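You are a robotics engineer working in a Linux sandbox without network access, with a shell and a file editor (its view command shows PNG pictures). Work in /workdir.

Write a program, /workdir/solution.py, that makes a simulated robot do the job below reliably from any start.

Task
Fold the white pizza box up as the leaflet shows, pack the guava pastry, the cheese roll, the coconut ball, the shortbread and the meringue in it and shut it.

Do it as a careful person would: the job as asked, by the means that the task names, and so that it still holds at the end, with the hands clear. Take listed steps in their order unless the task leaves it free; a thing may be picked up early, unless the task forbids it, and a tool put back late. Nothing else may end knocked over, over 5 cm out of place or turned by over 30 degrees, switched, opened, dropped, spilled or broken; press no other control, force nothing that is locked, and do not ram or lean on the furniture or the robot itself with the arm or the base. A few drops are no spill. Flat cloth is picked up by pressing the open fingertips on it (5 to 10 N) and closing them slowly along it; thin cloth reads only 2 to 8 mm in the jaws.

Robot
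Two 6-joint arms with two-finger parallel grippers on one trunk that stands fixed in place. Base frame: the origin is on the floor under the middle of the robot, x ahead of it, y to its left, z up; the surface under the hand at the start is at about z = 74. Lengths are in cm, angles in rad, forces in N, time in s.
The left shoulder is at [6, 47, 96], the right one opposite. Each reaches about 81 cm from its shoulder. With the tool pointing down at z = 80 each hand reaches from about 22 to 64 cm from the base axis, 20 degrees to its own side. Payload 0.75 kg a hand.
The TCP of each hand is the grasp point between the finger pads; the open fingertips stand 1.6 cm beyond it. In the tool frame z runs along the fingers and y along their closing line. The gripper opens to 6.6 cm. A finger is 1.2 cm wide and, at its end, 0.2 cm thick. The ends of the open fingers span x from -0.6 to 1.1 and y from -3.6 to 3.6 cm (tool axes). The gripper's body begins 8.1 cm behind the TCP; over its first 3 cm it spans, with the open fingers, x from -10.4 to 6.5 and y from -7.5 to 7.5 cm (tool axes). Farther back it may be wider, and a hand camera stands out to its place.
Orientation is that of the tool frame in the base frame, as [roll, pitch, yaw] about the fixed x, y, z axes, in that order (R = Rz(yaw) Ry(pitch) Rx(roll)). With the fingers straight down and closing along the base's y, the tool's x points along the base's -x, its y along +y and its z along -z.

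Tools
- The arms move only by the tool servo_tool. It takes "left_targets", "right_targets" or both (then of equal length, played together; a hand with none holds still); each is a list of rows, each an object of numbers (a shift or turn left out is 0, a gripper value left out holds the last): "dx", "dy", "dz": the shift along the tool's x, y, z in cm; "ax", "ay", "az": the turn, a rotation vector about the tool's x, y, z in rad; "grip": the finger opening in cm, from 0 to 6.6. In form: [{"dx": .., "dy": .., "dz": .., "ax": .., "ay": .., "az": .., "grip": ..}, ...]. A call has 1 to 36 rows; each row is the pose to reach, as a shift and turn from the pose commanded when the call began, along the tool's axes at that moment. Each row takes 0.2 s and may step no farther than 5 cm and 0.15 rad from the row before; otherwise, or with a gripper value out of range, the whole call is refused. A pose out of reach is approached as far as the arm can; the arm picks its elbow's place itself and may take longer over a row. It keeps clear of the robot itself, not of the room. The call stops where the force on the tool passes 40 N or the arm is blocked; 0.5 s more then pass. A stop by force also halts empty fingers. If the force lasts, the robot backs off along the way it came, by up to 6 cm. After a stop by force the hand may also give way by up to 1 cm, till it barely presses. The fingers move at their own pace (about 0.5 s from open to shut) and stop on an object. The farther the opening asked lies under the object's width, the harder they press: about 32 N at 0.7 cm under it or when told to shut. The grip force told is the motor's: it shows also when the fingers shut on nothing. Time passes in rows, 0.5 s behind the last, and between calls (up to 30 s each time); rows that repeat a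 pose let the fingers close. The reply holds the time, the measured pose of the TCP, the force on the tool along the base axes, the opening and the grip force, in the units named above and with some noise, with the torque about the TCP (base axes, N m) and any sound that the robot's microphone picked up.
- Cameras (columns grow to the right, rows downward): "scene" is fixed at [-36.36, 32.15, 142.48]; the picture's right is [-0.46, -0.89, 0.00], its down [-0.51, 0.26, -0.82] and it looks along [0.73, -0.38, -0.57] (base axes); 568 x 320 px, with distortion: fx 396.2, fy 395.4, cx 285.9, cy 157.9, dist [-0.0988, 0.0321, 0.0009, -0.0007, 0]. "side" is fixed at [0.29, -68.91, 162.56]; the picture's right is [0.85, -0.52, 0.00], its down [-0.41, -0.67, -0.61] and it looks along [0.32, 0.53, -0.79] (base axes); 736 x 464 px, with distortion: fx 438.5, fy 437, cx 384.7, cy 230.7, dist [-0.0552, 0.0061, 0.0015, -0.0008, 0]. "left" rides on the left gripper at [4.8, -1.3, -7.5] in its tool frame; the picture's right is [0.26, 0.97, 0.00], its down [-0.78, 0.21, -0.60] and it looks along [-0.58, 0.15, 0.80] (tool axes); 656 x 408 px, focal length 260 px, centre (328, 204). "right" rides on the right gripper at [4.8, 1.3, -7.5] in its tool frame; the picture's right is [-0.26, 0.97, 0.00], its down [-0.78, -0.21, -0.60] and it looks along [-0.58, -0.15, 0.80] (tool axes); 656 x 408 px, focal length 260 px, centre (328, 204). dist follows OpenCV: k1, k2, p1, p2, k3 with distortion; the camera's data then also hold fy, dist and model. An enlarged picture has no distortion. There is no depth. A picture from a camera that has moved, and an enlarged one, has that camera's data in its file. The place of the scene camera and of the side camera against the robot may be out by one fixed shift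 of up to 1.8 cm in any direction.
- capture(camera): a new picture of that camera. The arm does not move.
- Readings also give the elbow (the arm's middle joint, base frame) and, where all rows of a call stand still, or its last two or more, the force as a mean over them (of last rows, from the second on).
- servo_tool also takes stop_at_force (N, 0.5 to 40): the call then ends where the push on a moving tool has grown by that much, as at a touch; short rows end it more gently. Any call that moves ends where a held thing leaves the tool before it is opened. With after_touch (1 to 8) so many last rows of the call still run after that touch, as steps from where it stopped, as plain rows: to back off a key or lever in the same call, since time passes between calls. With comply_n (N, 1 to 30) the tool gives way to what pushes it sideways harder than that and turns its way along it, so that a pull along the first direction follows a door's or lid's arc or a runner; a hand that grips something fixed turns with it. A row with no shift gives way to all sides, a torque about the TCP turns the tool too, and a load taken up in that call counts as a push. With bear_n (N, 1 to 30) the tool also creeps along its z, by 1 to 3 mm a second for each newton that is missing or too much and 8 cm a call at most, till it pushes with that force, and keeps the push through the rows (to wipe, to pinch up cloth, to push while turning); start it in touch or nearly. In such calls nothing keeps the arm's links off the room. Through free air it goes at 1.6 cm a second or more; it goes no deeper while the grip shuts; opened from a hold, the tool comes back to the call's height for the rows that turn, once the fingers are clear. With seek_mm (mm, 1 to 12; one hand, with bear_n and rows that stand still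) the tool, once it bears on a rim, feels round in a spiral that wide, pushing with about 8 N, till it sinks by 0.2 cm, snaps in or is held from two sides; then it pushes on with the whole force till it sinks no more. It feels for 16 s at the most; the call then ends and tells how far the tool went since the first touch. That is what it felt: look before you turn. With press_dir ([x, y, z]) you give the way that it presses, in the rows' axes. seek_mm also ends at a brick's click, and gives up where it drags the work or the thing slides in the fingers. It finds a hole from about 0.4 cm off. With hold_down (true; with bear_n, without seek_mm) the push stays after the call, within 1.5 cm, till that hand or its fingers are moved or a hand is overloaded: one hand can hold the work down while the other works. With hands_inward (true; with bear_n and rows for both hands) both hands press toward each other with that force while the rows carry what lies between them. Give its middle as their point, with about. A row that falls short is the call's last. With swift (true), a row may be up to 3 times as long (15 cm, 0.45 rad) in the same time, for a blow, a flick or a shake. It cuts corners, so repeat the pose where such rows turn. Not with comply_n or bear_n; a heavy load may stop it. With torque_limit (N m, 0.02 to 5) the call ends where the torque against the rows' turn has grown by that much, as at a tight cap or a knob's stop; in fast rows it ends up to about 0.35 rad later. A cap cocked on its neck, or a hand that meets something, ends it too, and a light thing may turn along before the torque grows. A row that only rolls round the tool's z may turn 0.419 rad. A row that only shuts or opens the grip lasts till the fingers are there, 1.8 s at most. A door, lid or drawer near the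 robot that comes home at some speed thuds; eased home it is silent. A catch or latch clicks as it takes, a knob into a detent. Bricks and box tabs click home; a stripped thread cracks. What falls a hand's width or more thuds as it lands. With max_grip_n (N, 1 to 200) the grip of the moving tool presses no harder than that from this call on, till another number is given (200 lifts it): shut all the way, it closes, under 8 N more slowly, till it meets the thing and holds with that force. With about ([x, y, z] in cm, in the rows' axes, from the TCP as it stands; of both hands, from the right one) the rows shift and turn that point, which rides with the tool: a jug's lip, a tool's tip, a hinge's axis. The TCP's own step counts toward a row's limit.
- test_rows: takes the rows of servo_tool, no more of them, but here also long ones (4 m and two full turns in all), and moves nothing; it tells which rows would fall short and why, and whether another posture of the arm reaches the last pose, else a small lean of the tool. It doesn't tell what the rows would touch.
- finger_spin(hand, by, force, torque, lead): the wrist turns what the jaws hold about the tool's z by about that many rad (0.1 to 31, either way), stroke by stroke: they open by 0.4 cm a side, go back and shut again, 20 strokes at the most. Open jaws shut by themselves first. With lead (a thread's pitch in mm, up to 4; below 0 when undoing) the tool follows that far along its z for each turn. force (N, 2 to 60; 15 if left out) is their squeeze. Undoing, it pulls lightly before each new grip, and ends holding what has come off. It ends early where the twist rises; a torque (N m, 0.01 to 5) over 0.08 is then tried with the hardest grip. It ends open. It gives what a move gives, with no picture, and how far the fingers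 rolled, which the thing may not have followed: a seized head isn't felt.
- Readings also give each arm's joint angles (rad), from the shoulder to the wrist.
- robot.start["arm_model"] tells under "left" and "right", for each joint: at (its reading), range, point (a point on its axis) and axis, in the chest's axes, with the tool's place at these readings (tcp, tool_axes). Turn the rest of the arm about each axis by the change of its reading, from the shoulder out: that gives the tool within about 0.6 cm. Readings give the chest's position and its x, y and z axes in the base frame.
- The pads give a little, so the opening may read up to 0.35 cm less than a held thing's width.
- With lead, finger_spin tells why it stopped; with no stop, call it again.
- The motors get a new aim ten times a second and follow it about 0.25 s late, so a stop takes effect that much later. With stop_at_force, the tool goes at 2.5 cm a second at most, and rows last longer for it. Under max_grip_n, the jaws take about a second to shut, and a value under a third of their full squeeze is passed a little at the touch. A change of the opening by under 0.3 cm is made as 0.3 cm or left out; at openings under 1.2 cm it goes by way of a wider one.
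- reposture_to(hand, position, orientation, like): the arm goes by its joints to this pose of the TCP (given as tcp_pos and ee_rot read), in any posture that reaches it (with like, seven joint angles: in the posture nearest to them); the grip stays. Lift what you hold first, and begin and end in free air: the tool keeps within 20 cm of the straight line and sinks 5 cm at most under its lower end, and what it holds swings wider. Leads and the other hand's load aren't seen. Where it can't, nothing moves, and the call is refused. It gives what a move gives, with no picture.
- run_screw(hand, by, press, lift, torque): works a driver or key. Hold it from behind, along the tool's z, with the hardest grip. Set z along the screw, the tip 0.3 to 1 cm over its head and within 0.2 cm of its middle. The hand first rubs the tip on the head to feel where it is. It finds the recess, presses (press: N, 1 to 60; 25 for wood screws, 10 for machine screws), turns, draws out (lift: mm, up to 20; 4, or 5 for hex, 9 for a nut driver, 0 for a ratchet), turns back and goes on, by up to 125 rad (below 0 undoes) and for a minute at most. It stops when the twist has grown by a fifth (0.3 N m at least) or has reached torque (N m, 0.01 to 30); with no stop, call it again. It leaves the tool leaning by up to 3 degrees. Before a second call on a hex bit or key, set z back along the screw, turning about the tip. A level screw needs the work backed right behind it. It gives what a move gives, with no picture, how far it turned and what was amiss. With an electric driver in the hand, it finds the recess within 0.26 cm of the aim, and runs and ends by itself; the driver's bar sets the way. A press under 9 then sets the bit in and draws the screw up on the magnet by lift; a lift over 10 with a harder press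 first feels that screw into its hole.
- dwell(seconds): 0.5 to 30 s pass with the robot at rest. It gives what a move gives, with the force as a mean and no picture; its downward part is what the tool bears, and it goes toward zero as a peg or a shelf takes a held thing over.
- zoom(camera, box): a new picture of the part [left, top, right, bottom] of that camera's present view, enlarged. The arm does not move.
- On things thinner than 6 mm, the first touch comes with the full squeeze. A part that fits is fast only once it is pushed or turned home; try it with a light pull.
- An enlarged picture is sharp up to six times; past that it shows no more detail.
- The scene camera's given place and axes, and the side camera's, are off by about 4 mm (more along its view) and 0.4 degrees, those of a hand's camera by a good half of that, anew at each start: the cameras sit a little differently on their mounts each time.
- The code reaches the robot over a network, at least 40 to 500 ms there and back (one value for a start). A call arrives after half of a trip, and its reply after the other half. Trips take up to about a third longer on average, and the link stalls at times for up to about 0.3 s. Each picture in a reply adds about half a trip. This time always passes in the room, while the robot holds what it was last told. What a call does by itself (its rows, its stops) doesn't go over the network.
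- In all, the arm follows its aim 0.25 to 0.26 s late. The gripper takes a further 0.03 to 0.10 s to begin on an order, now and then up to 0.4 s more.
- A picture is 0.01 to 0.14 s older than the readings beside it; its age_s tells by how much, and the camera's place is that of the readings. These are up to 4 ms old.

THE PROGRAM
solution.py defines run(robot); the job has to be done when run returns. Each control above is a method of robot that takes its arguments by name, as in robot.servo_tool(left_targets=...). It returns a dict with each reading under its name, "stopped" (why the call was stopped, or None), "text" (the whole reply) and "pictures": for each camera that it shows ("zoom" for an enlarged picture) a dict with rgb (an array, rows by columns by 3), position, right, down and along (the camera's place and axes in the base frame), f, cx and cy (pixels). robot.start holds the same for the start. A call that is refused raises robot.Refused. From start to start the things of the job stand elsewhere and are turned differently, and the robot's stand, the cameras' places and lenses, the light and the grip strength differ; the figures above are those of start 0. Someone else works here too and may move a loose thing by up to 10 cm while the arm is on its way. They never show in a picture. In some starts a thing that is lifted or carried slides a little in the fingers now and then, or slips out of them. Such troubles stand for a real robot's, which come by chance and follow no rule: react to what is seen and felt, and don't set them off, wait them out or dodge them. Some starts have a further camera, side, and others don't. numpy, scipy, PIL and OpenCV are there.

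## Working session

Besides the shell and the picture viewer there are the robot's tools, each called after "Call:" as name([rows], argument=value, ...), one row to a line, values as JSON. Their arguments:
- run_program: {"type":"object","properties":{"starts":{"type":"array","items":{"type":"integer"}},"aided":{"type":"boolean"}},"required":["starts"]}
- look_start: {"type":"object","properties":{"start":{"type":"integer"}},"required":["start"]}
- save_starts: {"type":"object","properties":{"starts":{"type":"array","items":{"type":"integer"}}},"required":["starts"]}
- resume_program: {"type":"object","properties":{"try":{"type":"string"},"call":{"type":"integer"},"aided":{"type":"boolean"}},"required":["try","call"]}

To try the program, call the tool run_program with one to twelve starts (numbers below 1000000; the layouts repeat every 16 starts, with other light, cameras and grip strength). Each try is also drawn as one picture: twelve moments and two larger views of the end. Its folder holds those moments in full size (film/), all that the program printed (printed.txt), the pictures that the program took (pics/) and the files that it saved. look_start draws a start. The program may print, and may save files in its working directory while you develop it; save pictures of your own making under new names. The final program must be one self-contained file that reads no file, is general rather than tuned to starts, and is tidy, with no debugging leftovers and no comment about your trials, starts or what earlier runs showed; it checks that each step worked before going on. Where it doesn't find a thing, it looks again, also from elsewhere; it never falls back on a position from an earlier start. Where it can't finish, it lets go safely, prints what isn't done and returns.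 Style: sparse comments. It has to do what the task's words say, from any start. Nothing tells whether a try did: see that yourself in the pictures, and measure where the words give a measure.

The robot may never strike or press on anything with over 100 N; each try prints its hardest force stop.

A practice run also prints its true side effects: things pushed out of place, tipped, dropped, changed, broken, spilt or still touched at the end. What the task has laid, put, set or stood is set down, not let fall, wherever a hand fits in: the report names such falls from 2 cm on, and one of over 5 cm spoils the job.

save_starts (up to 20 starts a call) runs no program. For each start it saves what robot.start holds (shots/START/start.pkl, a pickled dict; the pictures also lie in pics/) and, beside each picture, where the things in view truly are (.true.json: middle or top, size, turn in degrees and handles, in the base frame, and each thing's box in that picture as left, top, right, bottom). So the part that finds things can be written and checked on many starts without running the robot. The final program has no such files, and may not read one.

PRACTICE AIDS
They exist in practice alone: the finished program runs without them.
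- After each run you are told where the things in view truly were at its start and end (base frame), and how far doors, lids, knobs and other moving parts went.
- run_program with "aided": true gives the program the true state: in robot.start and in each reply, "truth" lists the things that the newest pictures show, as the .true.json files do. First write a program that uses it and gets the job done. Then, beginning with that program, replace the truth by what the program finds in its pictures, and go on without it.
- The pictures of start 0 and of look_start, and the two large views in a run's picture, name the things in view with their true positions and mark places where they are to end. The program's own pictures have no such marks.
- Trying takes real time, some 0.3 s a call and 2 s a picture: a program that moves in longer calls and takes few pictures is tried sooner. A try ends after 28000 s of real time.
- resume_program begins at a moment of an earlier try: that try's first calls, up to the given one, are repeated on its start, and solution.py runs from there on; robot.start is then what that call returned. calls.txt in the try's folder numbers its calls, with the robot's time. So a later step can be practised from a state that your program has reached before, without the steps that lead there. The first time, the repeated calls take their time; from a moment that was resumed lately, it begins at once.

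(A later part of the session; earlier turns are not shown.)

```bash
cd /workdir/dev; cat pack.py; cat dbg.py | head -70
```

```text
from lid import *
from pastry import *

INSIDE = np.array([[-9.9, -8.5], [9.9, 7.7]])
PLACES = np.array([(x, y) for x in (-6.2, 0, 6.2) for y in (3.4, -4.2)])
SPOTS = np.stack(np.meshgrid(np.arange(-7.7, 7.8, 0.7), np.arange(-6.3, 5.7, 0.7)), -1).reshape(-1, 2)
LEANS = (0, 10, 18, 25, 31, 37, 43)
CARRYING, GENTLE = 6.0, 3.0


class Relief:
    """The heights of the box and the pastries, widened by a margin."""
    CELL, CORNER = 0.2, np.array([0.0, -100.0])

    def __init__(self, box, folds, pastries, margin):
        self.z = np.zeros((500, 800), np.float32)
        for name, F in list(panel_frames(folds).items())[1:]:
            poly, (n, d) = np.array(PANELS[name][3]), PRISMS[name]
            P = np.stack(np.meshgrid(*(np.arange(a, b, 0.12) for a, b in zip(poly.min(0), poly.max(0))), (-0.13, 0.13)), -1).reshape(-1, 3)
            P = apply(box @ F, P[(P @ n.T < d + 0.01).all(1)])
            np.maximum.at(self.z, self.cells(P), P[:, 2] - TABLE)
        for name, place in pastries.items():
            for ring in pastry_points(name, place).reshape(-1, len(COMPASS), 3):
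                top = cv2.fillConvexPoly(np.zeros_like(self.z), np.c_[self.cells(ring)[::-1]].astype(np.int32), ring[0, 2] - TABLE + 0.5)
                self.z = np.maximum(self.z, top)
        k = 2 * round(margin / self.CELL) + 1
        self.z = cv2.dilate(self.z, cv2.getStructuringElement(cv2.MORPH_ELLIPSE, (k, k)))
        self.z += margin * (self.z > 0)

    def cells(self, P):
        ij = np.clip(((P[..., :2] - self.CORNER) / self.CELL).round().astype(int), 0, np.array(self.z.shape) - 1)
        return ij[..., 0], ij[..., 1]

    def clears(self, P):
        return (P[..., 2] - TABLE > self.z[self.cells(P)]).all(-1)


def grasp(place, yaw, lean):
    """The hand's pose round a pastry, leaning back toward its camera."""
    R, rise = upright(yaw, lean, yaw + 180), 0.45 + 0.45 * np.sin(np.radians(lean))
    return frame(R, np.array([*place[:2], TABLE + FOOT + rise]) + 0.5 * R[:, 2] * [1, 1, 0])


def hand_points(T, opening):
    return apply(T, np.vstack([HULL[::2], fingers(opening)]))


class Packer(Shutter):
    def __init__(self, robot):
        super().__init__(robot)
        self.loose, self.packed, self.last, self.vacated = {}, {}, {}, []

    def pastries(self, but=None):
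        B = self.box()
        inside = {n: np.r_[apply(B, [*p[:2], 0])[:2], p[2] + self.x[BOX][2]] for n, p in self.packed.items()}
        return {n: p for n, p in {**self.loose, **inside}.items() if n != but}

    def reliefs(self, but):
        return [Relief(self.box(), self.folds, self.pastries(but), margin) for margin in (0.2, 0.5, 0.9)]

    def picks(self, side, name, lean, reliefs):
        """Yaws at which a hand can take a pastry, each with a cost."""
        width, length, radius = PASTRIES[name][:3]
        place, arm = self.loose[name], self.arms[side]
        period, found = 10 if 2 * radius == length else 90 if width == length else 180, {}
        for turn in range(0, 360, 10):
            yaw, askew = np.degrees(place[2]) + 90 + turn, min(turn % period, -turn % period)
            T = grasp(place, yaw, lean)
            room = askew <= 20 and arm.slack(T) > 0.8 and sum(r.clears(hand_points(T, min(WIDE, width + 1.8))) for r in reliefs)
            if room and self.reaches(side, T) and self.reaches(side, raised(T, CARRYING)):
                found[yaw] = 0.8 * (3 - room) + 0.3 * max(0, 3 - arm.slack(T)) + askew ** 2 / 300
        return found

    def puts(self, name, lean, reliefs):
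        """Places and yaws at which a pastry can be let go in the box, cheapest first."""
        width, B, found = PASTRIES[name][0], self.box(), []
        free = [p for p in PLACES if all(np.linalg.norm(p - q[:2]) > 3.5 for q in self.packed.values())]
        away = np.linalg.norm(SPOTS[:, None] - (free or PLACES), axis=2).min(1)
        spots = apply(B, np.c_[SPOTS, 0 * away]) * [1, 1, 0]
        for yaw in np.degrees(self.x[BOX][2]) + np.arange(0, 360, 15):
            body = pastry_points(name, (0, 0, np.radians(yaw - 90)))
            P = np.vstack([hand_points(grasp((0, 0), yaw, lean), width + 0.9), body + 0.1 * UP])
            flat = (body @ B[:3, :3])[:, :2]
            fits = np.flatnonzero(((SPOTS + flat.min(0) > INSIDE[0]) & (SPOTS + flat.max(0) < INSIDE[1])).all(1))
            for relief, cost in zip(reliefs, (3, 0.7, 0)):
                fits = fits[relief.clears(spots[fits, None] + P[P[:, 2] < TABLE + 15])]
                found += [(cost + 0.6 * away[i] ** 1.5, spots[i], yaw) for i in fits]
        return sorted(found, key=lambda f: f[0])

    def first_put(self, side, lean, puts):
        """The cheapest of these puts that a hand reaches."""
        for cost, spot, yaw in puts:
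            T = grasp(spot, yaw, lean)
            slack = self.arms[side].slack(T)
            if slack > 1.2 and self.reaches(side, T) and self.reaches(side, raised(T, CARRYING)):
                return cost + (0.08 * min(slack, 12) if side == 'left' else 0.8), spot, yaw
        return None

    def plan_carry(self, name, relay=None):
        """The best hand, lean and yaw to take a pastry with, and where and at what yaw to put it."""
        reliefs, plans = self.reliefs(name), []
        for lean in LEANS:
            if plans and min(p[0] for p in plans) < 0.07 * lean:
                break
            picks = {side: self.picks(side, name, lean, reliefs) for side in CAL}
            if relay is not None:
                puts = [(0, relay, yaw) for yaw in range(0, 360, 15)
                        if reliefs[1].clears(np.vstack([hand_points(grasp(relay, yaw, lean), WIDE), pastry_points(name, (*relay, np.radians(yaw - 90)))]))]
            else:
                puts = self.puts(name, lean, reliefs) if any(picks.values()) else []
            for side in filter(picks.get, CAL):
                put = self.first_put(side, lean, puts)
                if put:
                    more, yaw = min((c + abs((y - put[2] + 180) % 360 - 180) / 200, y) for y, c in picks[side].items())
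                    plans.append((put[0] + more + 0.07 * lean, side, lean, yaw, *put[1:]))
        return min(plans, key=lambda p: p[0])[1:] if plans else None

    def spot(self, side, view=None):
        """Note the pastries that a hand's camera shows, in the box or outside it."""
        view = view or self.shot(side)
        seen = spot_pastries(view, self.arms[side].camera(), self.hidden(side, view))
        for name, place in list(seen.items()):
            known = [n for n, p in self.pastries().items() if np.linalg.norm(place[:2] - p[:2]) < 2]
            if place[3] > 0.22 and known:
                if name not in known:
                    del seen[name]
                continue
            for other, p in self.pastries().items():
                if other == name or np.linalg.norm(place[:2] - p[:2]) < 2:
                    self.loose.pop(other, None), self.packed.pop(other, None)
            P = apply(inv(self.box()), pastry_points(name, place))[:, :2]
            if ((P > INSIDE[0] - 0.6) & (P < INSIDE[1] + 0.6)).all():
                self.packed[name] = np.r_[P.mean(0), place[2] - self.x[BOX][2]]
            else:
                self.loose[name] = place[:3]
            self.last[name] = place[:2]
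        self.note_seen(side, seen)
        return seen

    def note_seen(self, side, seen):
        pass

    def look_at(self, side, point, turn=0.0, distance=31.0):
        """Point a hand's camera at a place on the table, if the arm can."""
        x, y = np.array(point) - self.arms[side].point[1][:2]
        yaw = np.degrees(np.arctan2(y, x))
        for lean in (0, 12, 24):
            R = upright(yaw + turn, lean, yaw + 180)
            T = frame(R, np.array([*point, TABLE]) - R @ (MOUNT[side][:3, 3] - TIP + distance * np.array([-0.29, -0.04 * MOUNT[side][1, 3], 0.96])))
            if self.arms[side].slack(T) > 3 and self.reaches(side, T):
                self.use(side)
                self.hop(side, T, WIDE, 18)
                return True
        return False

    def find_pastries(self):
        """Look over the table, and in and round the box, until every pastry is accounted for."""
        middle = self.x[BOX][:2]
        places = [('left', p) for n, p in self.last.items() if n not in self.pastries()]
        places += [('left', p) for p in ((40, 20), (47, 11), (32, 20), (56, 18), middle + [0, 13])]
        places += [('right', middle + d) for d in ((0, 0), (-2, 12), (14, 4), (16, -14), (-4, -22))]
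        for turn, distance in ((0, 31), (70, 27), (-70, 24)):
            for side, point in places:
                if len(self.pastries()) == len(PASTRIES):
                    return
                if self.look_at(side, point, turn, distance):
                    self.spot(side)

    def close_in(self, side, name, lean, yaw, trust):
        """Stand over a pastry and measure it. Gives the pose to grasp it in, or None if it isn't there."""
        first = self.loose[name]
        period = np.pi / (1 + (name == 'guava pastry')) if 2 * PASTRIES[name][2] != PASTRIES[name][1] else 1e-3

        def aim():
            turned = (self.loose[name][2] - first[2] + period / 2) % period - period / 2
            return grasp(self.loose[name], yaw + np.degrees(turned), lean), abs(turned)

        for back in (9.0, 4.8, 9.0):
            self.hop(side, aim()[0] @ frame(p=[0, 0, -back]), WIDE, 8 * (back > 5))
            seen = name in self.spot(side)
            if not seen and back > 5 and not trust:
                self.loose.pop(name, None)
            if name not in self.loose or np.linalg.norm((self.loose[name] - first)[:2]) > 2 or aim()[1] > 0.3:
                return None
            if seen and back < 5:
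                break
        return aim()[0]

    def reach_down(self, side, above, T, opening=None):
        self.move(side, [(above, opening)], 2)
        self.learn(side)
        return self.move(side, [(above, opening), (T, opening)], 1.2)

    def set_down(self, side, T):
        arm = self.arms[side]
        self.reach_down(side, raised(T, 1.5), T)
        held = arm.opening > 1.2
        opening = min(WIDE, arm.opening + 0.9)
        self.note('down', side)
        self.move(side, [(T, opening)] * 3 + [(raised(T, 2), opening), (raised(T, CARRYING), opening)], 1.5)
        self.load = None
        return held

    def carry(self, name, plan, trust, relay=False):
        side, lean, take, spot, yaw = plan
        arm, (width, length, *_) = self.arms[side], PASTRIES[name]
        self.use(side)
        T = self.close_in(side, name, lean, take, trust)
        if T is None or not self.reaches(side, T):
            return
        self.reach_down(side, T @ frame(p=[0, 0, -3.5]), T, min(WIDE, width + 1.8))
        self.move(side, [(T, 0)] * 11, max_grip_n=GENTLE)
        self.note('taken', side)
        origin = self.loose.pop(name)
        if not 1.2 < arm.opening < min(6.3, width + 1.3):
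            self.move(side, [(T, WIDE)] * 3 + [(raised(T, CARRYING), WIDE)])
            return
        self.move(side, [(raised(T, 1), 0), (raised(T, CARRYING), 0)], 1.5)
        self.load = side
        for attempt in range(4):
            if arm.opening > 1.2:
                self.hop(side, self.above(side, raised(grasp(spot, yaw, lean), CARRYING), 6 * (attempt == 2)), None, CARRYING)
            self.note('carried', side)
            if arm.opening < 1.2:
                self.load = None
                return
            B = self.box()
            if not relay and not self.glance(side, drift=0.5):
                continue
            moved = np.linalg.norm(gap(B, self.box()) * [1, 1, 0, 0, 0, 10]) > 1.2
            if not moved:
                place = self.box() @ inv(B) @ grasp(spot, yaw, lean)
                if self.set_down(side, place) and not relay:
                    self.packed[name] = np.r_[apply(inv(B), [*spot[:2], 0])[:2], np.radians(yaw - 90) - self.x[BOX][2]]
                    self.vacated.append(origin[:2])
                self.hop(side, self.above(side, raised(place, CARRYING), 4), WIDE)
                self.spot(side)
                return
            put = self.first_put(side, lean, self.puts(name, lean, self.reliefs(name)))
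            if put is None:
                break
            _, spot, yaw = put
        self.hop(side, raised(T, CARRYING), None, CARRYING)
        self.set_down(side, T)
        self.park('left')
        self.overview()

    def check_packed(self):
        """Look into the box; a pastry that doesn't show there is looked for outside."""
        seen = set()
        for turn in (0, 60, -60):
            if seen != set(PASTRIES) and self.look_at('right', self.x[BOX][:2], turn, 29) and self.see():
                seen |= set(self.spot('right', self.seen[0]))
        doubtful = {n: self.packed.pop(n) for n in set(self.packed) - seen}
        self.find_pastries()
        self.packed.update({n: p for n, p in doubtful.items() if n not in self.pastries()})
        return not self.loose

    def pack(self):
        tries = dict.fromkeys(PASTRIES, 0)
        for _ in range(22):
            if len(self.packed) == len(PASTRIES) and self.check_packed():
                return
            self.find_pastries()
            shoulder = self.arms['left'].point[1][:2]
            names = sorted(self.loose, key=lambda n: -max(60, np.linalg.norm(self.loose[n][:2] - shoulder)) - PASTRIES[n][1] + 3 * tries[n])
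            name, plan = next(((n, p) for n in names for p in [self.plan_carry(n)] if p), (None, None))
            relay = plan is None
            if relay:
                spots = sorted(self.vacated, key=lambda p: np.linalg.norm(p - self.arms['right'].point[1][:2]))
                name, plan = next(((n, p) for n in names for s in spots[:3] if np.linalg.norm(s - self.loose[n][:2]) > 4
                                   for p in [self.plan_carry(n, s)] if p), (None, None))
            if plan is None:
                break
            self.note(f'plan {name} {plan[:2]} {plan[2]:.0f} {plan[4]:.0f} {np.round(plan[3][:2], 1)}')
            self.carry(name, plan, tries[name] % 2 == 1, relay)
            tries[name] += 1
        if len(self.packed) < len(PASTRIES):
            raise Unfinished('not packed: ' + ', '.join(n for n in PASTRIES if n not in self.packed))
from rig import *
import pickle
from PIL import Image
np.set_printoptions(precision=2,suppress=True,linewidth=200)
NAMES={'front wall':'front','wall top':'top','inner wall':'inner','back wall':'back','lid':'lid','lid flap':'flap','left side':'side+','right side':'side-','left front ear':'fear+','right front ear':'fear-','left back ear':'bear+','right back ear':'bear-','left lid wing':'wing+','right lid wing':'wing-'}
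def tbox(truth):
    for t in truth:
        if t['name']=='white pizza box': return np.array([*t['centre'][:2],np.radians((t['yaw']%360)-180)]),t['centre'][2],t['tilt']
    return None
def tfolds(truth): return {NAMES[t['name'][16:]]:t['now'] for t in truth if 'now' in t and t['name'][16:] in NAMES}
def draw(view,pose,folds={},k=1):
    im=cv2.resize(view.rgb,None,fx=k,fy=k,interpolation=cv2.INTER_CUBIC)
    idx,loc,uv,n,kind=visible_edges(view,pose,folds)
    for p,c in zip(uv,kind): cv2.circle(im,(int((p[0]+.5)*k*8-4),int((p[1]+.5)*k*8-4)),6,[(255,0,0),(0,0,255),(255,0,255)][c],-1,cv2.LINE_AA,3)
    return im
LOG=None
def log(*a):
    global LOG
    LOG=LOG or open('log.txt','w')
    print(*a,file=LOG,flush=True)
def state(g,tag='',side='right'):
    tr=g.reply.get('truth',[]); b=tbox(tr); B=g.box(); a=g.arms[side]
    log(f'{tag:10s} t={g.reply["clock"]:.0f} tip',apply(inv(B),a.pose()[:3,3]),'err',B[:3,:3].T@g.error(side)[:3],'F',B[:3,:3].T@a.force,'w',a.opening,g.reply[side+'_grip_force'],
        'box',b and (b[0][:2],round(np.degrees(b[0][2])),b[1],b[2]),{k:v for k,v in tfolds(tr).items() if abs(v)>0.5},[l for l in g.reply['text'].split('\n') if 'sound' in l or 'heard' in l or 'click' in l] or '')
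def snap(g,cam,at,half=16,name=None):
    v=View(g.robot.start['pictures'][cam]) if not hasattr(g,'cams') else g.cams[cam]
    p=apply(g.box(),at); u=v.project(v.pose,p); r=v.K[0,0]*half/np.linalg.norm(p-v.pose[:3,3]); ry=r*v.h/v.w
    return g.robot.zoom(camera=cam,box=[int(max(0,u[0]-r)),int(max(0,u[1]-ry)),int(min(v.w,u[0]+r)),int(min(v.h,u[1]+ry))])
def hand(g,p,yaw=0,tilt=(0,0,0)):
    return g.box()@frame(rv(np.radians(tilt))@rv([0,0,np.radians(yaw)])@DOWN,p)
def calibrate(g,truth):
    g.x[BOX]=tbox(truth)[0]
    for k,(p,yaw,tilt) in enumerate((([0,-4,18],0,(0,0,0)),([-2,-12,12],90,(0,0,0)),([-6,0,8],90,(10,25,0)),([4,8,9],-90,(-15,-15,0)),([-4,-4,8],0,(0,0,0)))):
        g.travel('right',hand(g,p,yaw,tilt),6.6)
        v=g.picture('right')
        if k==0: log('mount',g.fit_mount('right',v),g.x[6:9])
        ok=g.look('right',v); f=g.seen[1]
        log(ok,f['count'],round(f['share'],2),round(f['surprise'],1),'dq',np.degrees(g.x[:6]),g.x[6:9],g.x[14:15],g.x[BOX],'qerr',np.degrees(g.arms['right'].q-g.arms['right'].aim),g.arms['right'].way,g.error('right')[:3])

class Counted:
    def __init__(s,robot,n=0): s._r=robot; s.n=n; s.start=robot.start; s.Refused=robot.Refused
    def __getattr__(s,k):
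        f=getattr(s._r,k)
        def call(**kw):
            s.n+=1
            return f(**kw)
        return call
def ckpt(g,name):
    d={k:v for k,v in g.__dict__.items() if k not in('robot','seen')}
    d.setdefault('cams',{c:View(p) for c,p in g.robot.start['pictures'].items() if c in CAM})
    pickle.dump((g.robot.n,d),open(f'ck_{name}.pkl','wb')); log('CKPT',name,'call',g.robot.n)
def restore(robot,run,name,cls=None):
    import glob
    n,d=pickle.load(open(glob.glob(f'/workdir/runs/{run}*/ck_{name}.pkl')[0],'rb'))
    cls=cls or Rig; g=cls.__new__(cls); g.__dict__.update(d); g.robot=Counted(robot,n); g.store(g.x,g.P); return g
def state(g,tag='',side='right'):
    tr=g.reply.get('truth',[]); b=tbox(tr); B=g.box(); a=g.arms[side]; T=inv(B)@a.pose()
    known={'clock','chest position','chest axes'}
    extra=[l for l in g.reply['text'].split('\n') if not l.startswith(('left_','right_','clock','chest','right joints','left joints'))]
    log(f'{tag:9s} #{getattr(g.robot,"n",0)} tips',apply(T,[0,a.opening/2,0]),apply(T,[0,-a.opening/2,0]),'err',(B[:3,:3].T@g.error(side)[:3]).round(1),'F',(B[:3,:3].T@a.force).round(0),'w',a.opening,g.reply[side+'_grip_force'],
        'box',b and (*b[0][:2].tolist(),round(np.degrees(b[0][2])),b[1],b[2]),{k:round(v,1) for k,v in tfolds(tr).items() if abs(v)>0.25},extra or '')
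def state(g,tag='',side='right'):
    tr=g.reply.get('truth',[]); b=tbox(tr); B=g.box(); a=g.arms[side]; T=inv(B)@a.pose()
    extra=[l[:70] for l in g.reply['text'].split('\n') if not l.startswith(('left_','right_','clock','chest','right joints','left joints','stops so far'))]
    log(f'{tag:9s} #{getattr(g.robot,"n",0)} t{g.reply["clock"]:.0f} tips',apply(T,[0.,a.opening/2,0]),apply(T,[0.,-a.opening/2,0]),'err',(B[:3,:3].T@g.error(side)[:3]).round(1),'F',(B[:3,:3].T@a.force).round(0),'w',a.opening,g.reply[side+'_grip_force'],
        'box',b and (*b[0][:2].tolist(),round(np.degrees(b[0][2])),b[1],b[2]),{k:round(v,1) for k,v in tfolds(tr).items() if abs(v)>0.25},extra or '')
def pinch(g,c,u,a,w,back=0.5,z=0.28,grip=None,yaw=None,roll=0):
    """inner tip 'back' behind crease point c, outward direction u, tilt a"""
    u=np.array([*u,0.]); R=rv(np.cross(u,UP)*np.radians(a))
    p=np.array([*c,z])-back*u+R@u*w/2
```

```bash
cd /workdir; sed -n 70,112p dev/dbg.py; cat lg.sh; cat exp/t14.py; ls runs | tail -30; cat runs/038_start3/log.txt | cut -c1-200 | head -80
```

```text
    p=np.array([*c,z])-back*u+R@u*w/2
    yaw=(0 if abs(u[1])>0.5 else 90) if yaw is None else yaw
    return g.box()@frame(R@rv(u*np.radians(roll))@rv([0,0,np.radians(yaw)])@DOWN,p),w if grip is None else grip
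def sync(g):
    b=tbox(g.reply.get('truth',[]))
    if b: g.x[BOX][:2]=b[0][:2]+g.off if hasattr(g,'off') else b[0][:2]
    if b and abs(g.x[BOX][2]-b[0][2])>0.01: g.x[BOX][2]=b[0][2]
def fold(g,n): return tfolds(g.reply.get('truth',[])).get(n,np.nan)
_state=state
def state(g,tag='',side='right'):
    _state(g,tag,side); save(g)
def save(g):
    if not hasattr(g,'cams'): g.cams={c:View(p) for c,p in g.robot.start['pictures'].items() if c in CAM}
    for v in g.cams.values(): v.rgb=None
    d={k:v for k,v in g.__dict__.items() if k not in('robot','seen','trace','reply')}
    pickle.dump((g.robot.n,d),open(f'ck_{g.robot.n}.pkl','wb'))
_restore=restore
def restore(robot,run,name,cls=None):
    g=_restore(robot,run,name,cls); g.reply=robot.start; return g
def corner(L,th):
    t=np.radians(th); return np.array([L*np.cos(t)+0.14*np.sin(t),0.14+L*np.sin(t)-0.14*np.cos(t)])
def stuck(L,d,th0,phi0,th):
    I=np.array([-d,0.28]); p=np.radians(phi0); s=(corner(L,th0)-I)@[-np.sin(p),np.cos(p)]
    v=corner(L,th)-I; phi=np.arctan2(v[1],v[0])-np.arcsin(s/np.linalg.norm(v))
    return np.degrees(phi),np.sqrt(v@v-s*s)-0.094*max(s,0)
SPOT={'side+':((11.15,0),(1,0),4.8),'side-':((-11.15,0),(-1,0),4.8),'wing+':((10.65,-25),(1,0),4.05),'wing-':((-10.65,-25),(-1,0),4.05),'flap':((0,-32.78),(0,-1),4.12),'inner':((0,15.14),(0,1),4.58)}
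def restore(robot,run,name,cls=None):
    g=_restore(robot,run,name,cls); g.reply=robot.start
    for a in g.arms.values():
        if not hasattr(a,'push'): a.push=np.zeros(6); a.led=np.zeros(6)
    return g
DATA=[]
def rec(g,side='right'):
    a=g.arms[side]
    DATA.append((a.aim+a.led+a.bias+a.band*a.way,a.q,a.force,np.array(g.reply[side+'_ft_torque']),a.chain(a.q)[1],a.way.copy(),a.push,g.reply['stopped']))
    pickle.dump(DATA,open('data.pkl','wb'))

def _state(g,tag='',side='right'):
    tr=g.reply.get('truth',[]); b=tbox(tr); B=g.box(); a=g.arms[side]; T=inv(B)@a.pose()
    extra=[l[:110] for l in g.reply['text'].split('\n') if l and not l.startswith(('left_','right_','clock','chest','right joints','left joints','stops so far'))]
    f=lambda v,n=1:'('+' '.join(f'{x:.{n}f}' for x in v)+')'
    log(f'{tag:9s} #{getattr(g.robot,"n",0)} t{g.reply["clock"]:.0f} {side[0]}',f(apply(T,[0.,a.opening/2,0])),f(apply(T,[0.,-a.opening/2,0])),'e'+f(B[:3,:3].T@g.error(side)[:3]),'F'+f(B[:3,:3].T@a.force,0),f'w{a.opening:.2f}/{g.reply[side+"_grip_force"]:.0f}',
        'box'+f([*b[0][:2],np.degrees(b[0][2]),b[1]-74.1,b[2]]) if b else '',' '.join(f'{k}={v:.0f}' for k,v in tfolds(tr).items() if abs(v)>2),*extra)
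#!/bin/bash
# short log: drop the truth folds from state lines
sed -E '/^ /!s/ (side|fear|bear|wing)[+-]=[0-9-]*//g; /^ /!s/ (front|top|inner)=[0-9-]*//g' runs/$1/log.txt | cut -c1-${2:-220}
import sys; sys.path[:0]=['/workdir/dev']
import dbg,sim,time
from tracing import *
from roll import *
from multiprocessing import Pool
def make(mu=.45,side=(80,68),top=70,inner=0,front=40,err=(0,0,0),cls=Roller,box=(35,-21,0),strength={'inner':1.1},muf=.62,**kw):
    s,g=sim.local(cls,muc=mu,mu=muf,box=box,rest={'side+':side[0],'side-':side[1],'fear+':68,'fear-':68,'bear+':62,'bear-':62,'front':front,'top':top,'inner':inner},
        peaks={'side+':147,'side-':147,**({'top':150} if top>60 else {}),**({'inner':150} if inner>60 else {})},strength=strength,**kw)
    see=g.see
    def look(*a,**k): see(); g.x[BOX]+=np.array(err)*[1,1,np.pi/180]; return True
    g.see=g.glance=look; g.shot=lambda side:None; g.search=lambda *a:True; g.best_fit=lambda *a:True; g.learn_left=lambda:g.park('left')
    g.park('left'); g.stand_over('right',lambda:g.lookout('front'),height=11); s.T0=s.d.time
    return s,g
def job(a):
    s,g=make(**a); out=[]
    def note(tag,side='right'):
        f=s.folds(); b=s.boxframe()
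        if not any(k in tag for k in('near','tilted','dither','left off')): out.append(f'{tag[:4]}:{f["front"]:.0f}/{f["top"]:.0f}/{f["inner"]:.0f}'+(f'/e{max(f["fear+"],f["fear-"]):.0f}' if max(f["fear+"],f["fear-"])>104 else ''))
        s.turn=max(getattr(s,'turn',0),abs(np.degrees(np.arctan2(b[1,0],b[0,0]))))
    g.note=note
    try: g.roll_in()
    except Exception as e: out.append(repr(e))
    return f'{list(a.values())} turn {s.turn:.0f} {s.touch or ""} '+' '.join(out)
if __name__=='__main__':
    if len(sys.argv)>2:
        s,g=make(cls=traced(Roller),**eval(f'dict({sys.argv[1]})')); exec(sys.argv[2])
    else:
        for r in Pool(2).imap(job,eval(sys.argv[1])): print(r,flush=True)
040_start2
040_start6
040_start8
041_start2
041_start5
041_start6
041_start8
042_start21
042_start3
042_start5
042_start8
043_start21
043_start5
044_start14
044_start2
044_start21
044_start3
044_start5
044_start8
045_start14
045_start2
045_start21
045_start3
045_start5
045_start8
046_start3
047_start3
048_start3
049_start3
050_start3
begin 10:23:53
regrasp   #252 t621 r (4.0 9.8 0.2) (4.0 3.6 0.2) e(-0.0 0.1 -0.1) F(-3 -0 20) w6.24/1 box(33.9 -19.8 -7.0 0.0 0.0) inner=24 fear+=90 front=88 top=98 fear-=90 side-=91 side+=92 bear-=62 bear+=65
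poke 140  #253 t623 l (-5.6 6.5 1.8) (-5.6 6.5 1.8) e(-0.1 0.5 -0.8) F(-4 4 5) w0.00/25 box(33.9 -19.8 -7.0 0.0 0.0) inner=42 fear+=90 fear-=90 front=88 top=98 side-=91 side+=92 bear-=62 bear+=65
closing   #254 t625 r (4.4 9.6 0.6) (4.3 6.4 0.6) e(0.0 0.0 0.0) F(1 2 -0) w3.21/3 box(34.0 -19.8 -9.0 0.1 0.0) inner=56 front=89 fear+=90 fear-=90 top=97 side-=91 side+=92 bear-=62 stopped in row 7 (
left off  #255 t627 l (-8.4 9.3 10.6) (-8.4 9.3 10.6) e(-0.3 -0.1 0.1) F(4 -12 -3) w0.00/26 box(34.1 -19.9 -8.0 0.1 0.0) inner=56 front=89 fear+=90 top=98 fear-=90 side+=92 side-=91 bear+=65 bear-=62
sq 5      #256 t629 r (4.0 9.7 0.8) (4.0 7.1 0.6) e(0.0 0.1 0.1) F(5 5 -1) w2.57/30 box(34.6 -20.1 -3.0 0.2 1.0) inner=64 front=89 fear+=90 top=95 fear-=90 side+=91 side-=91 bear+=65
sq 8      #257 t630 r (4.1 9.8 1.1) (4.1 7.3 0.7) e(0.1 -0.1 0.2) F(3 3 2) w2.57/29 box(34.7 -20.0 -3.0 0.3 1.0) inner=72 front=90 fear+=90 top=88 fear-=91 side+=89 side-=89 bear+=65
sq 2      #258 t632 r (4.1 9.9 0.9) (4.1 8.2 0.8) e(0.1 0.4 0.3) F(0 -1 3) w1.76/13 box(35.2 -20.1 0.0 0.3 1.0) inner=92 front=89 fear+=90 top=77 fear-=90 side+=89 side-=89 bear+=65
sq 5      #259 t634 r (3.8 9.7 0.5) (3.8 8.8 0.4) e(-0.2 0.2 -0.1) F(3 4 -4) w0.92/10 box(35.0 -20.4 1.0 0.1 0.0) front=90 inner=103 fear+=90 top=77 fear-=90 side+=89 side-=89 bear+=65
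squeezed  #260 t636 r (3.9 9.8 0.7) (3.9 9.0 0.7) e(-0.1 0.1 0.1) F(-3 -5 1) w0.84/33 box(35.2 -20.2 1.0 0.2 1.0) front=90 inner=103 fear+=90 top=77 fear-=90 side+=89 side-=89 bear+=65
eased     #261 t638 r (4.1 10.1 1.1) (4.1 8.8 1.0) e(0.1 0.1 0.3) F(-5 -5 3) w1.35/0 box(35.2 -20.2 1.0 0.1 0.0) inner=97 front=90 fear+=90 top=82 fear-=90 side+=89 side-=89 bear+=65 heard: click, cli
free      #262 t640 r (3.8 12.7 10.0) (3.8 6.2 10.0) e(-0.2 -0.0 -0.3) F(1 1 -3) w6.59/0 box(35.2 -20.2 1.0 0.1 0.0) top=82 inner=97 fear-=90 front=90 fear+=90 side-=89 side+=89 bear-=62 bear+=65
end 10:24:55 62 cpu 1
```

```bash
cd /workdir; cut -c1-230 runs/037_start3/log.txt | tail -75
```

```text
close     #182 t429 r (-0.1 17.9 -0.0) (-0.1 12.7 0.2) e(-0.1 -0.5 -0.2) F(-1 2 28) w5.18/4 box(41.8 -26.4 -4.0 0.1 0.0) inner=6 top=38 fear+=62 fear-=66 side+=66 side-=71 bear+=65
tilt      #183 t432 r (-0.2 15.2 1.3) (-0.1 12.8 0.3) e(-0.2 -0.8 -0.5) F(1 4 14) w2.67/0 box(41.8 -26.4 -4.0 0.1 0.0) inner=14 top=85 fear+=62 fear-=66 side+=66 side-=71 bear+=65
up        #184 t434 r (-0.0 19.3 7.3) (-0.0 12.7 7.3) e(-0.0 -0.1 -0.0) F(-0 1 -2) w6.59/0 box(41.8 -26.7 -4.0 0.1 0.0) inner=4 top=42 fear+=62 fear-=66 side+=66 side-=71 bear+=65
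   ok r #186 n172 s0.93 u3 at(41.8 -27.8 -5.6) off(0.0 -1.1 -1.6) top=45!42 inner=0!4 bear+=66 side-=70 fear-=64 bear-=63
sweep 2.6 133 #187 t443 r (-0.3 13.1 1.7) (-0.2 11.8 0.3) e(-0.3 0.0 -0.2) F(-1 2 23) w1.89/0 box(41.8 -26.7 -4.0 0.1 0.0) inner=11 top=127 fear+=82 fear-=82 side+=67 side-=71 bear+=65
up        #188 t448 r (0.0 18.5 7.3) (0.0 11.9 7.3) e(0.0 0.1 0.0) F(1 -1 -4) w6.59/0 box(41.8 -26.9 -4.0 0.1 0.0) inner=4 top=65 fear+=62 fear-=67 side+=67 side-=71 bear+=65 bear-=62
   ok r #190 n158 s0.87 u2 at(41.8 -28.0 -5.6) off(-0.0 -1.1 -1.6) top=68 inner=0!4 bear+=66 side-=70 fear-=64 bear-=63
flatten 4.5 #191 t456 r (-0.2 11.2 1.6) (-0.2 9.9 0.3) e(-0.2 0.1 -0.1) F(1 3 20) w1.86/0 box(41.7 -26.9 -4.0 0.1 0.0) inner=12 top=147 fear+=93 fear-=93 side+=69 side-=71 bear+=65
up        #192 t461 r (0.0 16.5 7.3) (0.1 9.9 7.3) e(0.0 0.0 0.1) F(1 -0 -4) w6.59/0 box(41.7 -27.0 -4.0 0.1 0.0) inner=4 top=75 fear+=62 fear-=67 side+=69 side-=71 bear+=65 bear-=62
   ok r #194 n167 s0.97 u2 at(41.8 -28.1 -5.6) off(0.1 -1.1 -1.6) top=78 inner=0!4 bear+=66 side-=70 fear-=64 bear-=63
   ok r #196 n161 s1.00 u0 at(41.7 -28.1 -5.7) off(0.0 -1.1 -1.7) top=78!75 inner=0!4 bear+=66 side-=70 fear-=64 bear-=63
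press     #197 t469 r (-0.1 15.5 0.0) (-0.1 8.9 0.2) e(-0.1 -0.1 -0.1) F(-1 2 24) w6.56/0 box(41.7 -27.0 -4.0 0.1 0.0) top=75 inner=4 fear+=62 fear-=67 side+=69 side-=71 bear+=65
close     #198 t470 r (-0.1 14.6 0.0) (-0.1 9.0 0.2) e(-0.1 -0.3 -0.1) F(1 4 30) w5.67/6 box(41.7 -27.0 -4.0 0.1 0.0) top=87 inner=4 fear+=62 fear-=67 side+=69 side-=71 bear+=65
tilt      #199 t473 r (-0.3 14.0 2.4) (-0.2 9.1 0.3) e(-0.2 0.1 -0.1) F(3 8 14) w5.32/5 box(41.8 -27.1 -4.0 0.0 0.0) front=27 inner=4 top=89 fear+=64 fear-=67 side+=69 side-=71 bear+=65
tilt      #200 t476 r (-0.3 12.5 3.9) (-0.3 9.4 0.4) e(-0.3 0.3 -0.1) F(1 6 23) w4.62/3 box(41.7 -27.4 -4.0 0.0 0.0) front=47 top=91 fear+=81 fear-=79 side+=69 side-=71 bear+=65
up        #201 t481 r (-0.1 15.5 10.1) (-0.1 9.1 10.2) e(-0.1 -0.1 -0.1) F(1 0 -4) w6.43/0 box(41.7 -27.6 -4.0 0.1 0.0) inner=4 top=76 front=18 fear+=62 fear-=67 side+=71 side-=72 bear+=65 bear-=62
   ok r #203 n158 s0.83 u1 at(41.5 -28.8 -5.5) off(-0.2 -1.2 -1.5) front=18 top=77 inner=0!4 fear+=63 bear+=66 side-=70 fear-=64 bear-=63
press     #204 t489 r (-0.2 14.5 0.0) (-0.1 8.1 0.2) e(-0.1 -0.1 -0.1) F(-1 2 25) w6.37/0 box(41.7 -27.6 -4.0 0.0 0.0) front=18 top=75 inner=4 fear-=67 fear+=62 side-=72 side+=71 bear+=65
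close     #205 t490 r (-0.1 14.1 0.0) (-0.1 8.1 0.2) e(-0.1 -0.0 -0.1) F(2 7 29) w5.97/5 box(41.7 -27.7 -4.0 0.0 0.0) front=21 top=75 inner=4 fear-=67 fear+=62 side-=72 side+=71 bear+=65
tilt      #206 t493 r (-0.2 13.0 2.4) (-0.2 8.3 0.3) e(-0.2 0.0 -0.1) F(4 8 14) w5.08/5 box(41.6 -27.9 -4.0 0.0 0.0) front=54 top=75 inner=3 fear-=75 fear+=75 side-=70 side+=70 bear+=65
tilt      #207 t496 r (-0.3 11.8 3.0) (-0.3 8.7 0.3) e(-0.3 0.2 -0.2) F(2 6 19) w4.10/6 box(41.6 -28.2 -4.0 0.0 0.0) front=74 top=70 inner=2 fear-=93 fear+=94 side-=70 side+=70 bear+=65
up        #208 t501 r (-0.0 14.9 10.3) (-0.0 8.4 10.3) e(-0.0 0.0 0.0) F(1 -0 -3) w6.56/0 box(41.6 -28.7 -4.0 0.1 0.0) inner=2 top=70 front=36 fear+=62 fear-=67 side+=70 side-=70 bear+=65 bear-=62
   ok r #210 n181 s0.95 u4 at(41.5 -29.8 -5.7) off(-0.1 -1.1 -1.7) front=35 top=68 fear+=63 bear+=66 side-=70 fear-=64 bear-=63
press     #211 t507 r (-0.1 13.7 0.0) (-0.1 7.2 0.2) e(-0.1 -0.1 -0.1) F(-4 1 24) w6.51/0 box(41.6 -28.7 -4.0 0.0 0.0) front=36 top=70 inner=2 fear+=62 fear-=67 side+=70 side-=70 bear+=65
close     #212 t509 r (-0.1 12.5 0.0) (-0.1 7.3 0.2) e(-0.1 -0.5 -0.1) F(-3 3 34) w5.24/4 box(41.6 -28.7 -4.0 0.0 0.0) front=49 top=70 inner=2 fear+=70 fear-=71 side+=68 side-=70 bear+=65
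tilt      #213 t511 r (-0.1 10.1 1.5) (-0.1 7.4 0.3) e(-0.1 -0.5 -0.4) F(3 4 13) w3.00/5 box(41.6 -28.7 -4.0 0.0 0.0) front=99 top=57 fear+=130 fear-=134 side+=71 side-=72 bear+=65
tilt      #214 t514 r (-0.2 9.4 2.0) (-0.2 7.5 0.3) e(-0.2 0.2 0.0) F(-0 3 24) w2.62/6 box(41.6 -28.7 -4.0 0.0 0.0) front=116 top=53 fear+=155 fear-=155 side+=54 side-=54 bear+=65
up        #215 t519 r (0.0 13.9 7.3) (0.0 7.3 7.3) e(0.0 -0.0 0.0) F(-0 -0 -4) w6.59/0 box(41.7 -29.1 -4.0 0.0 0.0) top=59 front=61 fear+=84 fear-=85 side+=65 side-=63 bear+=65 bear-=62
   ok r #217 n181 s0.93 u4 at(41.7 -30.3 -5.8) off(-0.0 -1.2 -1.8) front=61 top=60 fear+=74!84 bear+=66 side-=70!63 fear-=74!85 bear-=63
   ok r #219 n164 s0.80 u1 at(41.7 -30.2 -5.9) off(0.0 -1.1 -1.9) inner=19!1 fear+=82 bear+=66 side-=70 fear-=74 bear-=63
shifted   #222 t536 r (8.3 -3.1 7.7) (14.8 -3.1 7.7) e(0.1 -0.1 -0.1) F(1 -0 -4) w6.59/0 box(34.8 -20.2 2.0 0.1 0.0) side+=83 bear+=65 fear+=84 front=60 top=59
   NO r #223 n101 s0.23 u0 at(35.1 -21.1 0.3) off(0.3 -0.9 -1.7) inner=19!1 side+=67!83 bear+=66 side-=70 fear-=74 bear-=63
   ok r #223 n91 s0.73 u0 at(33.8 -21.1 0.0) off(-1.0 -0.9 -2.0) inner=19!1 side+=67!83 bear+=66 side-=70 fear-=74 bear-=63
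   ok l #227 n428 s0.95 u10 at(33.8 -21.1 0.2) off(-1.0 -0.9 -1.8) front=59 inner=10!1 side+=81 bear+=65 side-=63 fear-=75!85 bear-=64
learn     #227 t549 l (0.9 16.3 21.1) (-5.7 16.8 20.5) e(-0.1 0.1 -0.2) F(-8 13 -4) w6.59/0 box(34.8 -20.2 2.0 0.1 0.0) top=59 front=60 fear-=85 fear+=84 side-=64 side+=83
   ok l #229 n168 s0.84 u2 at(33.7 -21.0 0.4) off(-1.1 -0.8 -1.6) inner=10!1 bear+=65 fear-=75!85 bear-=63
learn     #229 t555 l (-2.8 16.1 14.8) (-5.1 10.0 15.8) e(0.1 0.1 -0.6) F(6 -13 0) w6.59/0 box(34.8 -20.2 2.0 0.1 0.0) top=59 fear-=85 front=60 fear+=84 side-=64 side+=83 bear-=62
   ok l #231 n228 s0.91 u3 at(33.6 -20.9 0.5) off(-1.2 -0.7 -1.5) inner=9!1 bear+=65 fear-=77!85
learn     #231 t561 l (-6.5 9.3 12.6) (-1.2 6.7 15.6) e(0.2 0.1 0.1) F(1 -0 1) w6.59/0 box(34.8 -20.2 2.0 0.1 0.0) top=59 fear-=85 front=60 side-=64 fear+=84 side+=83 bear-=62
   ok l #233 n389 s0.88 u2 at(33.6 -20.9 0.5) off(-1.2 -0.7 -1.5) top=54!59 inner=10!1 bear+=65 fear-=78!85
learn     #233 t568 l (-1.7 13.1 13.1) (-8.2 12.8 11.9) e(0.1 -0.1 0.5) F(0 -2 2) w6.59/0 box(34.8 -20.2 2.0 0.1 0.0) top=59 fear-=85 front=60 fear+=84 side-=64 side+=83 bear-=62
   ok l #235 n336 s1.00 u2 at(33.6 -20.9 0.5) off(-1.2 -0.7 -1.5) top=53!59 inner=10!1 fear-=78!85
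learn     #235 t574 l (-3.3 9.5 13.6) (-6.4 14.6 10.9) e(0.1 0.1 0.2) F(1 -2 3) w6.59/0 box(34.8 -20.2 2.0 0.1 0.0) top=59 fear-=85 front=60 fear+=84 side-=64 side+=83 bear-=62
   ok l #237 n286 s0.90 u2 at(33.6 -20.9 0.5) off(-1.2 -0.7 -1.5) top=54!59 inner=10!1 fear-=78!85
learn     #237 t577 l (-1.9 9.1 13.1) (-8.2 8.7 11.2) e(-0.0 -0.1 0.1) F(1 -1 2) w6.59/0 box(34.8 -20.2 2.0 0.1 0.0) fear-=85 top=59 front=60 side-=64 fear+=84 side+=83 bear-=62
   ok r #240 n219 s0.89 u4 at(34.7 -21.0 0.8) off(-0.1 -0.8 -1.2) top=52!59 inner=10!1 fear+=85 fear-=78!85
raised    #242 t593 r (4.1 10.2 0.7) (4.1 6.9 0.2) e(0.1 -0.2 -0.1) F(2 5 20) w3.27/0 box(34.8 -20.3 2.0 0.0 0.0) fear+=94 front=88 top=59 side+=82 fear-=110 side-=66 bear+=65
tilted    #243 t597 r (4.0 10.4 4.0) (4.1 6.9 0.3) e(0.1 -0.2 -0.2) F(1 2 20) w5.13/0 box(34.9 -20.4 2.0 0.0 0.0) fear+=99 front=91 top=59 side+=83 fear-=112 side-=73 bear+=65
near      #244 t600 l (-5.6 11.5 12.4) (-5.6 11.5 12.4) e(-0.1 0.1 -0.0) F(2 -2 4) w0.00/25 box(34.9 -20.4 2.0 0.0 0.0) fear+=99 front=91 top=59 side+=83 fear-=112 side-=73 bear+=65
poke 85   #245 t603 l (-5.3 5.8 6.2) (-5.3 5.8 6.2) e(0.2 0.3 0.4) F(-5 16 11) w0.00/25 box(34.9 -20.4 2.0 0.0 0.0) fear+=100 front=91 top=60 inner=17 fear-=116 side+=83 side-=78 bear-=62 bear+=65
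dither 98 #246 t605 l (-5.2 5.3 5.9) (-5.2 5.3 5.9) e(0.3 -0.1 0.2) F(4 -10 1) w0.00/25 box(34.9 -20.4 2.0 0.0 0.0) fear+=100 front=91 inner=19 top=66 fear-=110 side-=84 side+=85 bear-=62 bear+=65
dither 102 #247 t607 l (-5.1 5.3 5.6) (-5.1 5.3 5.6) e(0.4 -0.1 0.1) F(3 -8 0) w0.00/25 box(34.9 -20.5 2.0 0.0 0.0) fear+=100 inner=18 front=91 top=72 fear-=106 side-=86 side+=86 bear-=62 bear+=65
dither 106 #248 t609 l (-5.5 5.3 4.9) (-5.5 5.3 4.9) e(0.0 -0.1 -0.4) F(5 -12 -1) w0.00/25 box(34.9 -20.5 2.0 0.0 0.0) fear+=100 inner=15 front=91 top=86 fear-=101 side-=90 side+=90 bear-=62 bear+=65
dither 110 #249 t612 l (-5.8 5.2 4.5) (-5.8 5.2 4.5) e(-0.3 -0.1 -0.6) F(3 -12 -4) w0.00/25 box(34.9 -20.5 2.0 0.0 0.0) fear+=96 inner=13 front=91 top=93 fear-=96 side-=92 side+=92 bear-=62 bear+=65
dither 112 #250 t614 l (-5.8 5.2 4.4) (-5.8 5.2 4.4) e(-0.3 -0.1 -0.6) F(4 -12 -2) w0.00/25 box(34.9 -20.5 2.0 0.0 0.0) fear+=96 inner=13 front=91 top=95 fear-=96 side-=92 side+=92 bear-=62 bear+=65
poke 120  #251 t615 l (-5.7 5.6 3.4) (-5.7 5.6 3.4) e(-0.2 0.0 -0.3) F(-4 6 6) w0.00/25 box(34.9 -20.5 2.0 0.0 0.0) fear+=94 inner=27 fear-=94 front=91 top=99 side-=92 side+=92 bear-=62 bear+=65
regrasp   #252 t620 r (4.2 10.1 1.0) (4.2 4.7 0.9) e(0.2 0.4 0.2) F(-5 -3 2) w5.35/2 box(34.2 -19.7 -3.0 0.0 0.0) fear+=90 inner=23 front=88 top=98 fear-=90 side-=92 side+=92 bear-=62 bear+=65
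poke 140  #253 t622 l (-5.4 6.8 1.5) (-5.4 6.8 1.5) e(0.1 0.8 -1.1) F(-5 8 5) w0.00/25 box(34.0 -19.7 -5.0 0.0 0.0) fear+=90 inner=48 fear-=90 front=88 top=98 side-=92 side+=92 bear-=62 bear+=65
closing   #254 t624 r (4.5 9.1 0.7) (4.5 5.9 0.8) e(0.0 0.0 0.0) F(2 2 1) w3.27/0 box(33.3 -20.0 -12.0 0.0 0.0) fear+=90 inner=57 front=89 fear-=90 top=98 side-=91 side+=92 bear-=62 stopped in row 5 (right hand): the held thing le
left off  #255 t626 l (-8.4 9.2 10.8) (-8.4 9.2 10.8) e(-0.3 -0.2 0.2) F(4 -11 -2) w0.00/25 box(33.4 -20.1 -12.0 0.0 0.0) fear+=90 inner=58 front=89 top=98 fear-=90 side+=92 side-=91 bear+=65 bear-=62
close 2.4 #256 t628 r (4.2 9.9 1.2) (4.1 7.3 1.2) e(0.2 0.1 0.3) F(-4 -6 2) w2.62/12 box(34.1 -19.7 -5.0 0.3 1.0) fear+=90 inner=61 front=89 top=97 fear-=90 side+=92 side-=91 bear+=65 bear-=62
close 1.8 #257 t629 r (4.0 10.1 1.0) (4.0 7.6 0.9) e(-0.0 0.1 0.1) F(4 5 0) w2.51/30 box(34.2 -19.7 -3.0 0.1 1.0) fear+=90 inner=62 front=89 top=97 fear-=90 side+=91 side-=91 bear+=65
close 1.4 #258 t630 r (4.0 10.3 1.1) (4.0 7.8 1.0) e(-0.0 0.1 0.1) F(5 4 0) w2.48/29 box(34.3 -19.6 -2.0 0.2 1.0) fear+=90 inner=64 front=89 top=96 fear-=90 side+=91 side-=91 bear+=65
close 1.1 #259 t631 r (4.1 10.3 1.2) (4.1 7.9 1.0) e(0.1 -0.0 0.1) F(4 2 0) w2.48/29 box(34.4 -19.5 -3.0 0.2 1.0) fear+=90 inner=65 front=89 top=95 fear-=90 side+=91 side-=91 bear+=65
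close 0.9 #260 t632 r (4.1 10.5 1.2) (4.1 8.0 1.0) e(0.1 0.0 0.2) F(5 5 1) w2.46/28 box(34.4 -19.4 -2.0 0.2 1.0) fear+=90 inner=66 front=89 top=94 fear-=90 side+=90 side-=90 bear+=65
squeezed  #261 t634 r (4.1 10.5 1.2) (4.1 8.1 1.0) e(0.1 0.1 0.2) F(4 5 1) w2.43/27 box(34.4 -19.4 -2.0 0.2 1.0) fear+=90 inner=68 front=89 top=92 fear-=90 side+=89 side-=89 bear+=65
free      #262 t637 r (3.9 12.8 10.0) (3.8 6.2 10.0) e(-0.1 0.1 -0.3) F(1 -0 -5) w6.56/0 box(34.8 -18.9 -1.0 0.1 0.0) inner=36 top=72 fear-=86 fear+=86 front=64 side-=86 side+=86 bear-=62 bear+=65
   NO r #265 n72 s0.39 u3 at(34.6 -22.0 -1.7) off(-0.2 -3.1 -0.7) front=60!64 top=52!72 inner=10!36 side+=81!86 side-=64!86 fear-=78!86
   NO r #265 n77 s0.28 u5 at(34.6 -22.4 -1.9) off(-0.2 -3.5 -0.9) front=61!64 top=52!72 inner=10!36 side+=81!86 side-=64!86 fear-=78!86
   NO r #265 n78 s0.28 u1 at(34.5 -22.5 -2.1) off(-0.3 -3.6 -1.1) front=60!64 top=52!72 inner=10!36 side+=81!86 side-=64!86 fear-=78!86
   ok r #267 n267 s0.97 u5 at(34.9 -19.9 -2.2) off(0.1 -1.0 -1.2) front=62 top=53!72 inner=63!36 side+=84 bear+=66 side-=64!86 fear-=78!86
   NO r #269 n86 s0.69 u0 at(34.9 -19.8 -2.1) off(0.1 -0.9 -1.1) top=52!72 inner=63!36 side-=64!86 fear-=78!86
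   NO r #269 n88 s0.69 u0 at(34.9 -19.8 -2.1) off(0.1 -0.9 -1.1) top=52!72 inner=63!36 side-=64!86 fear-=78!86
   ok r #269 n113 s0.98 u2 at(34.9 -19.7 -2.1) off(0.1 -0.8 -1.1) top=70 inner=39 side-=64!86 fear-=78!86
end 09:56:01 1276 cpu 54
```

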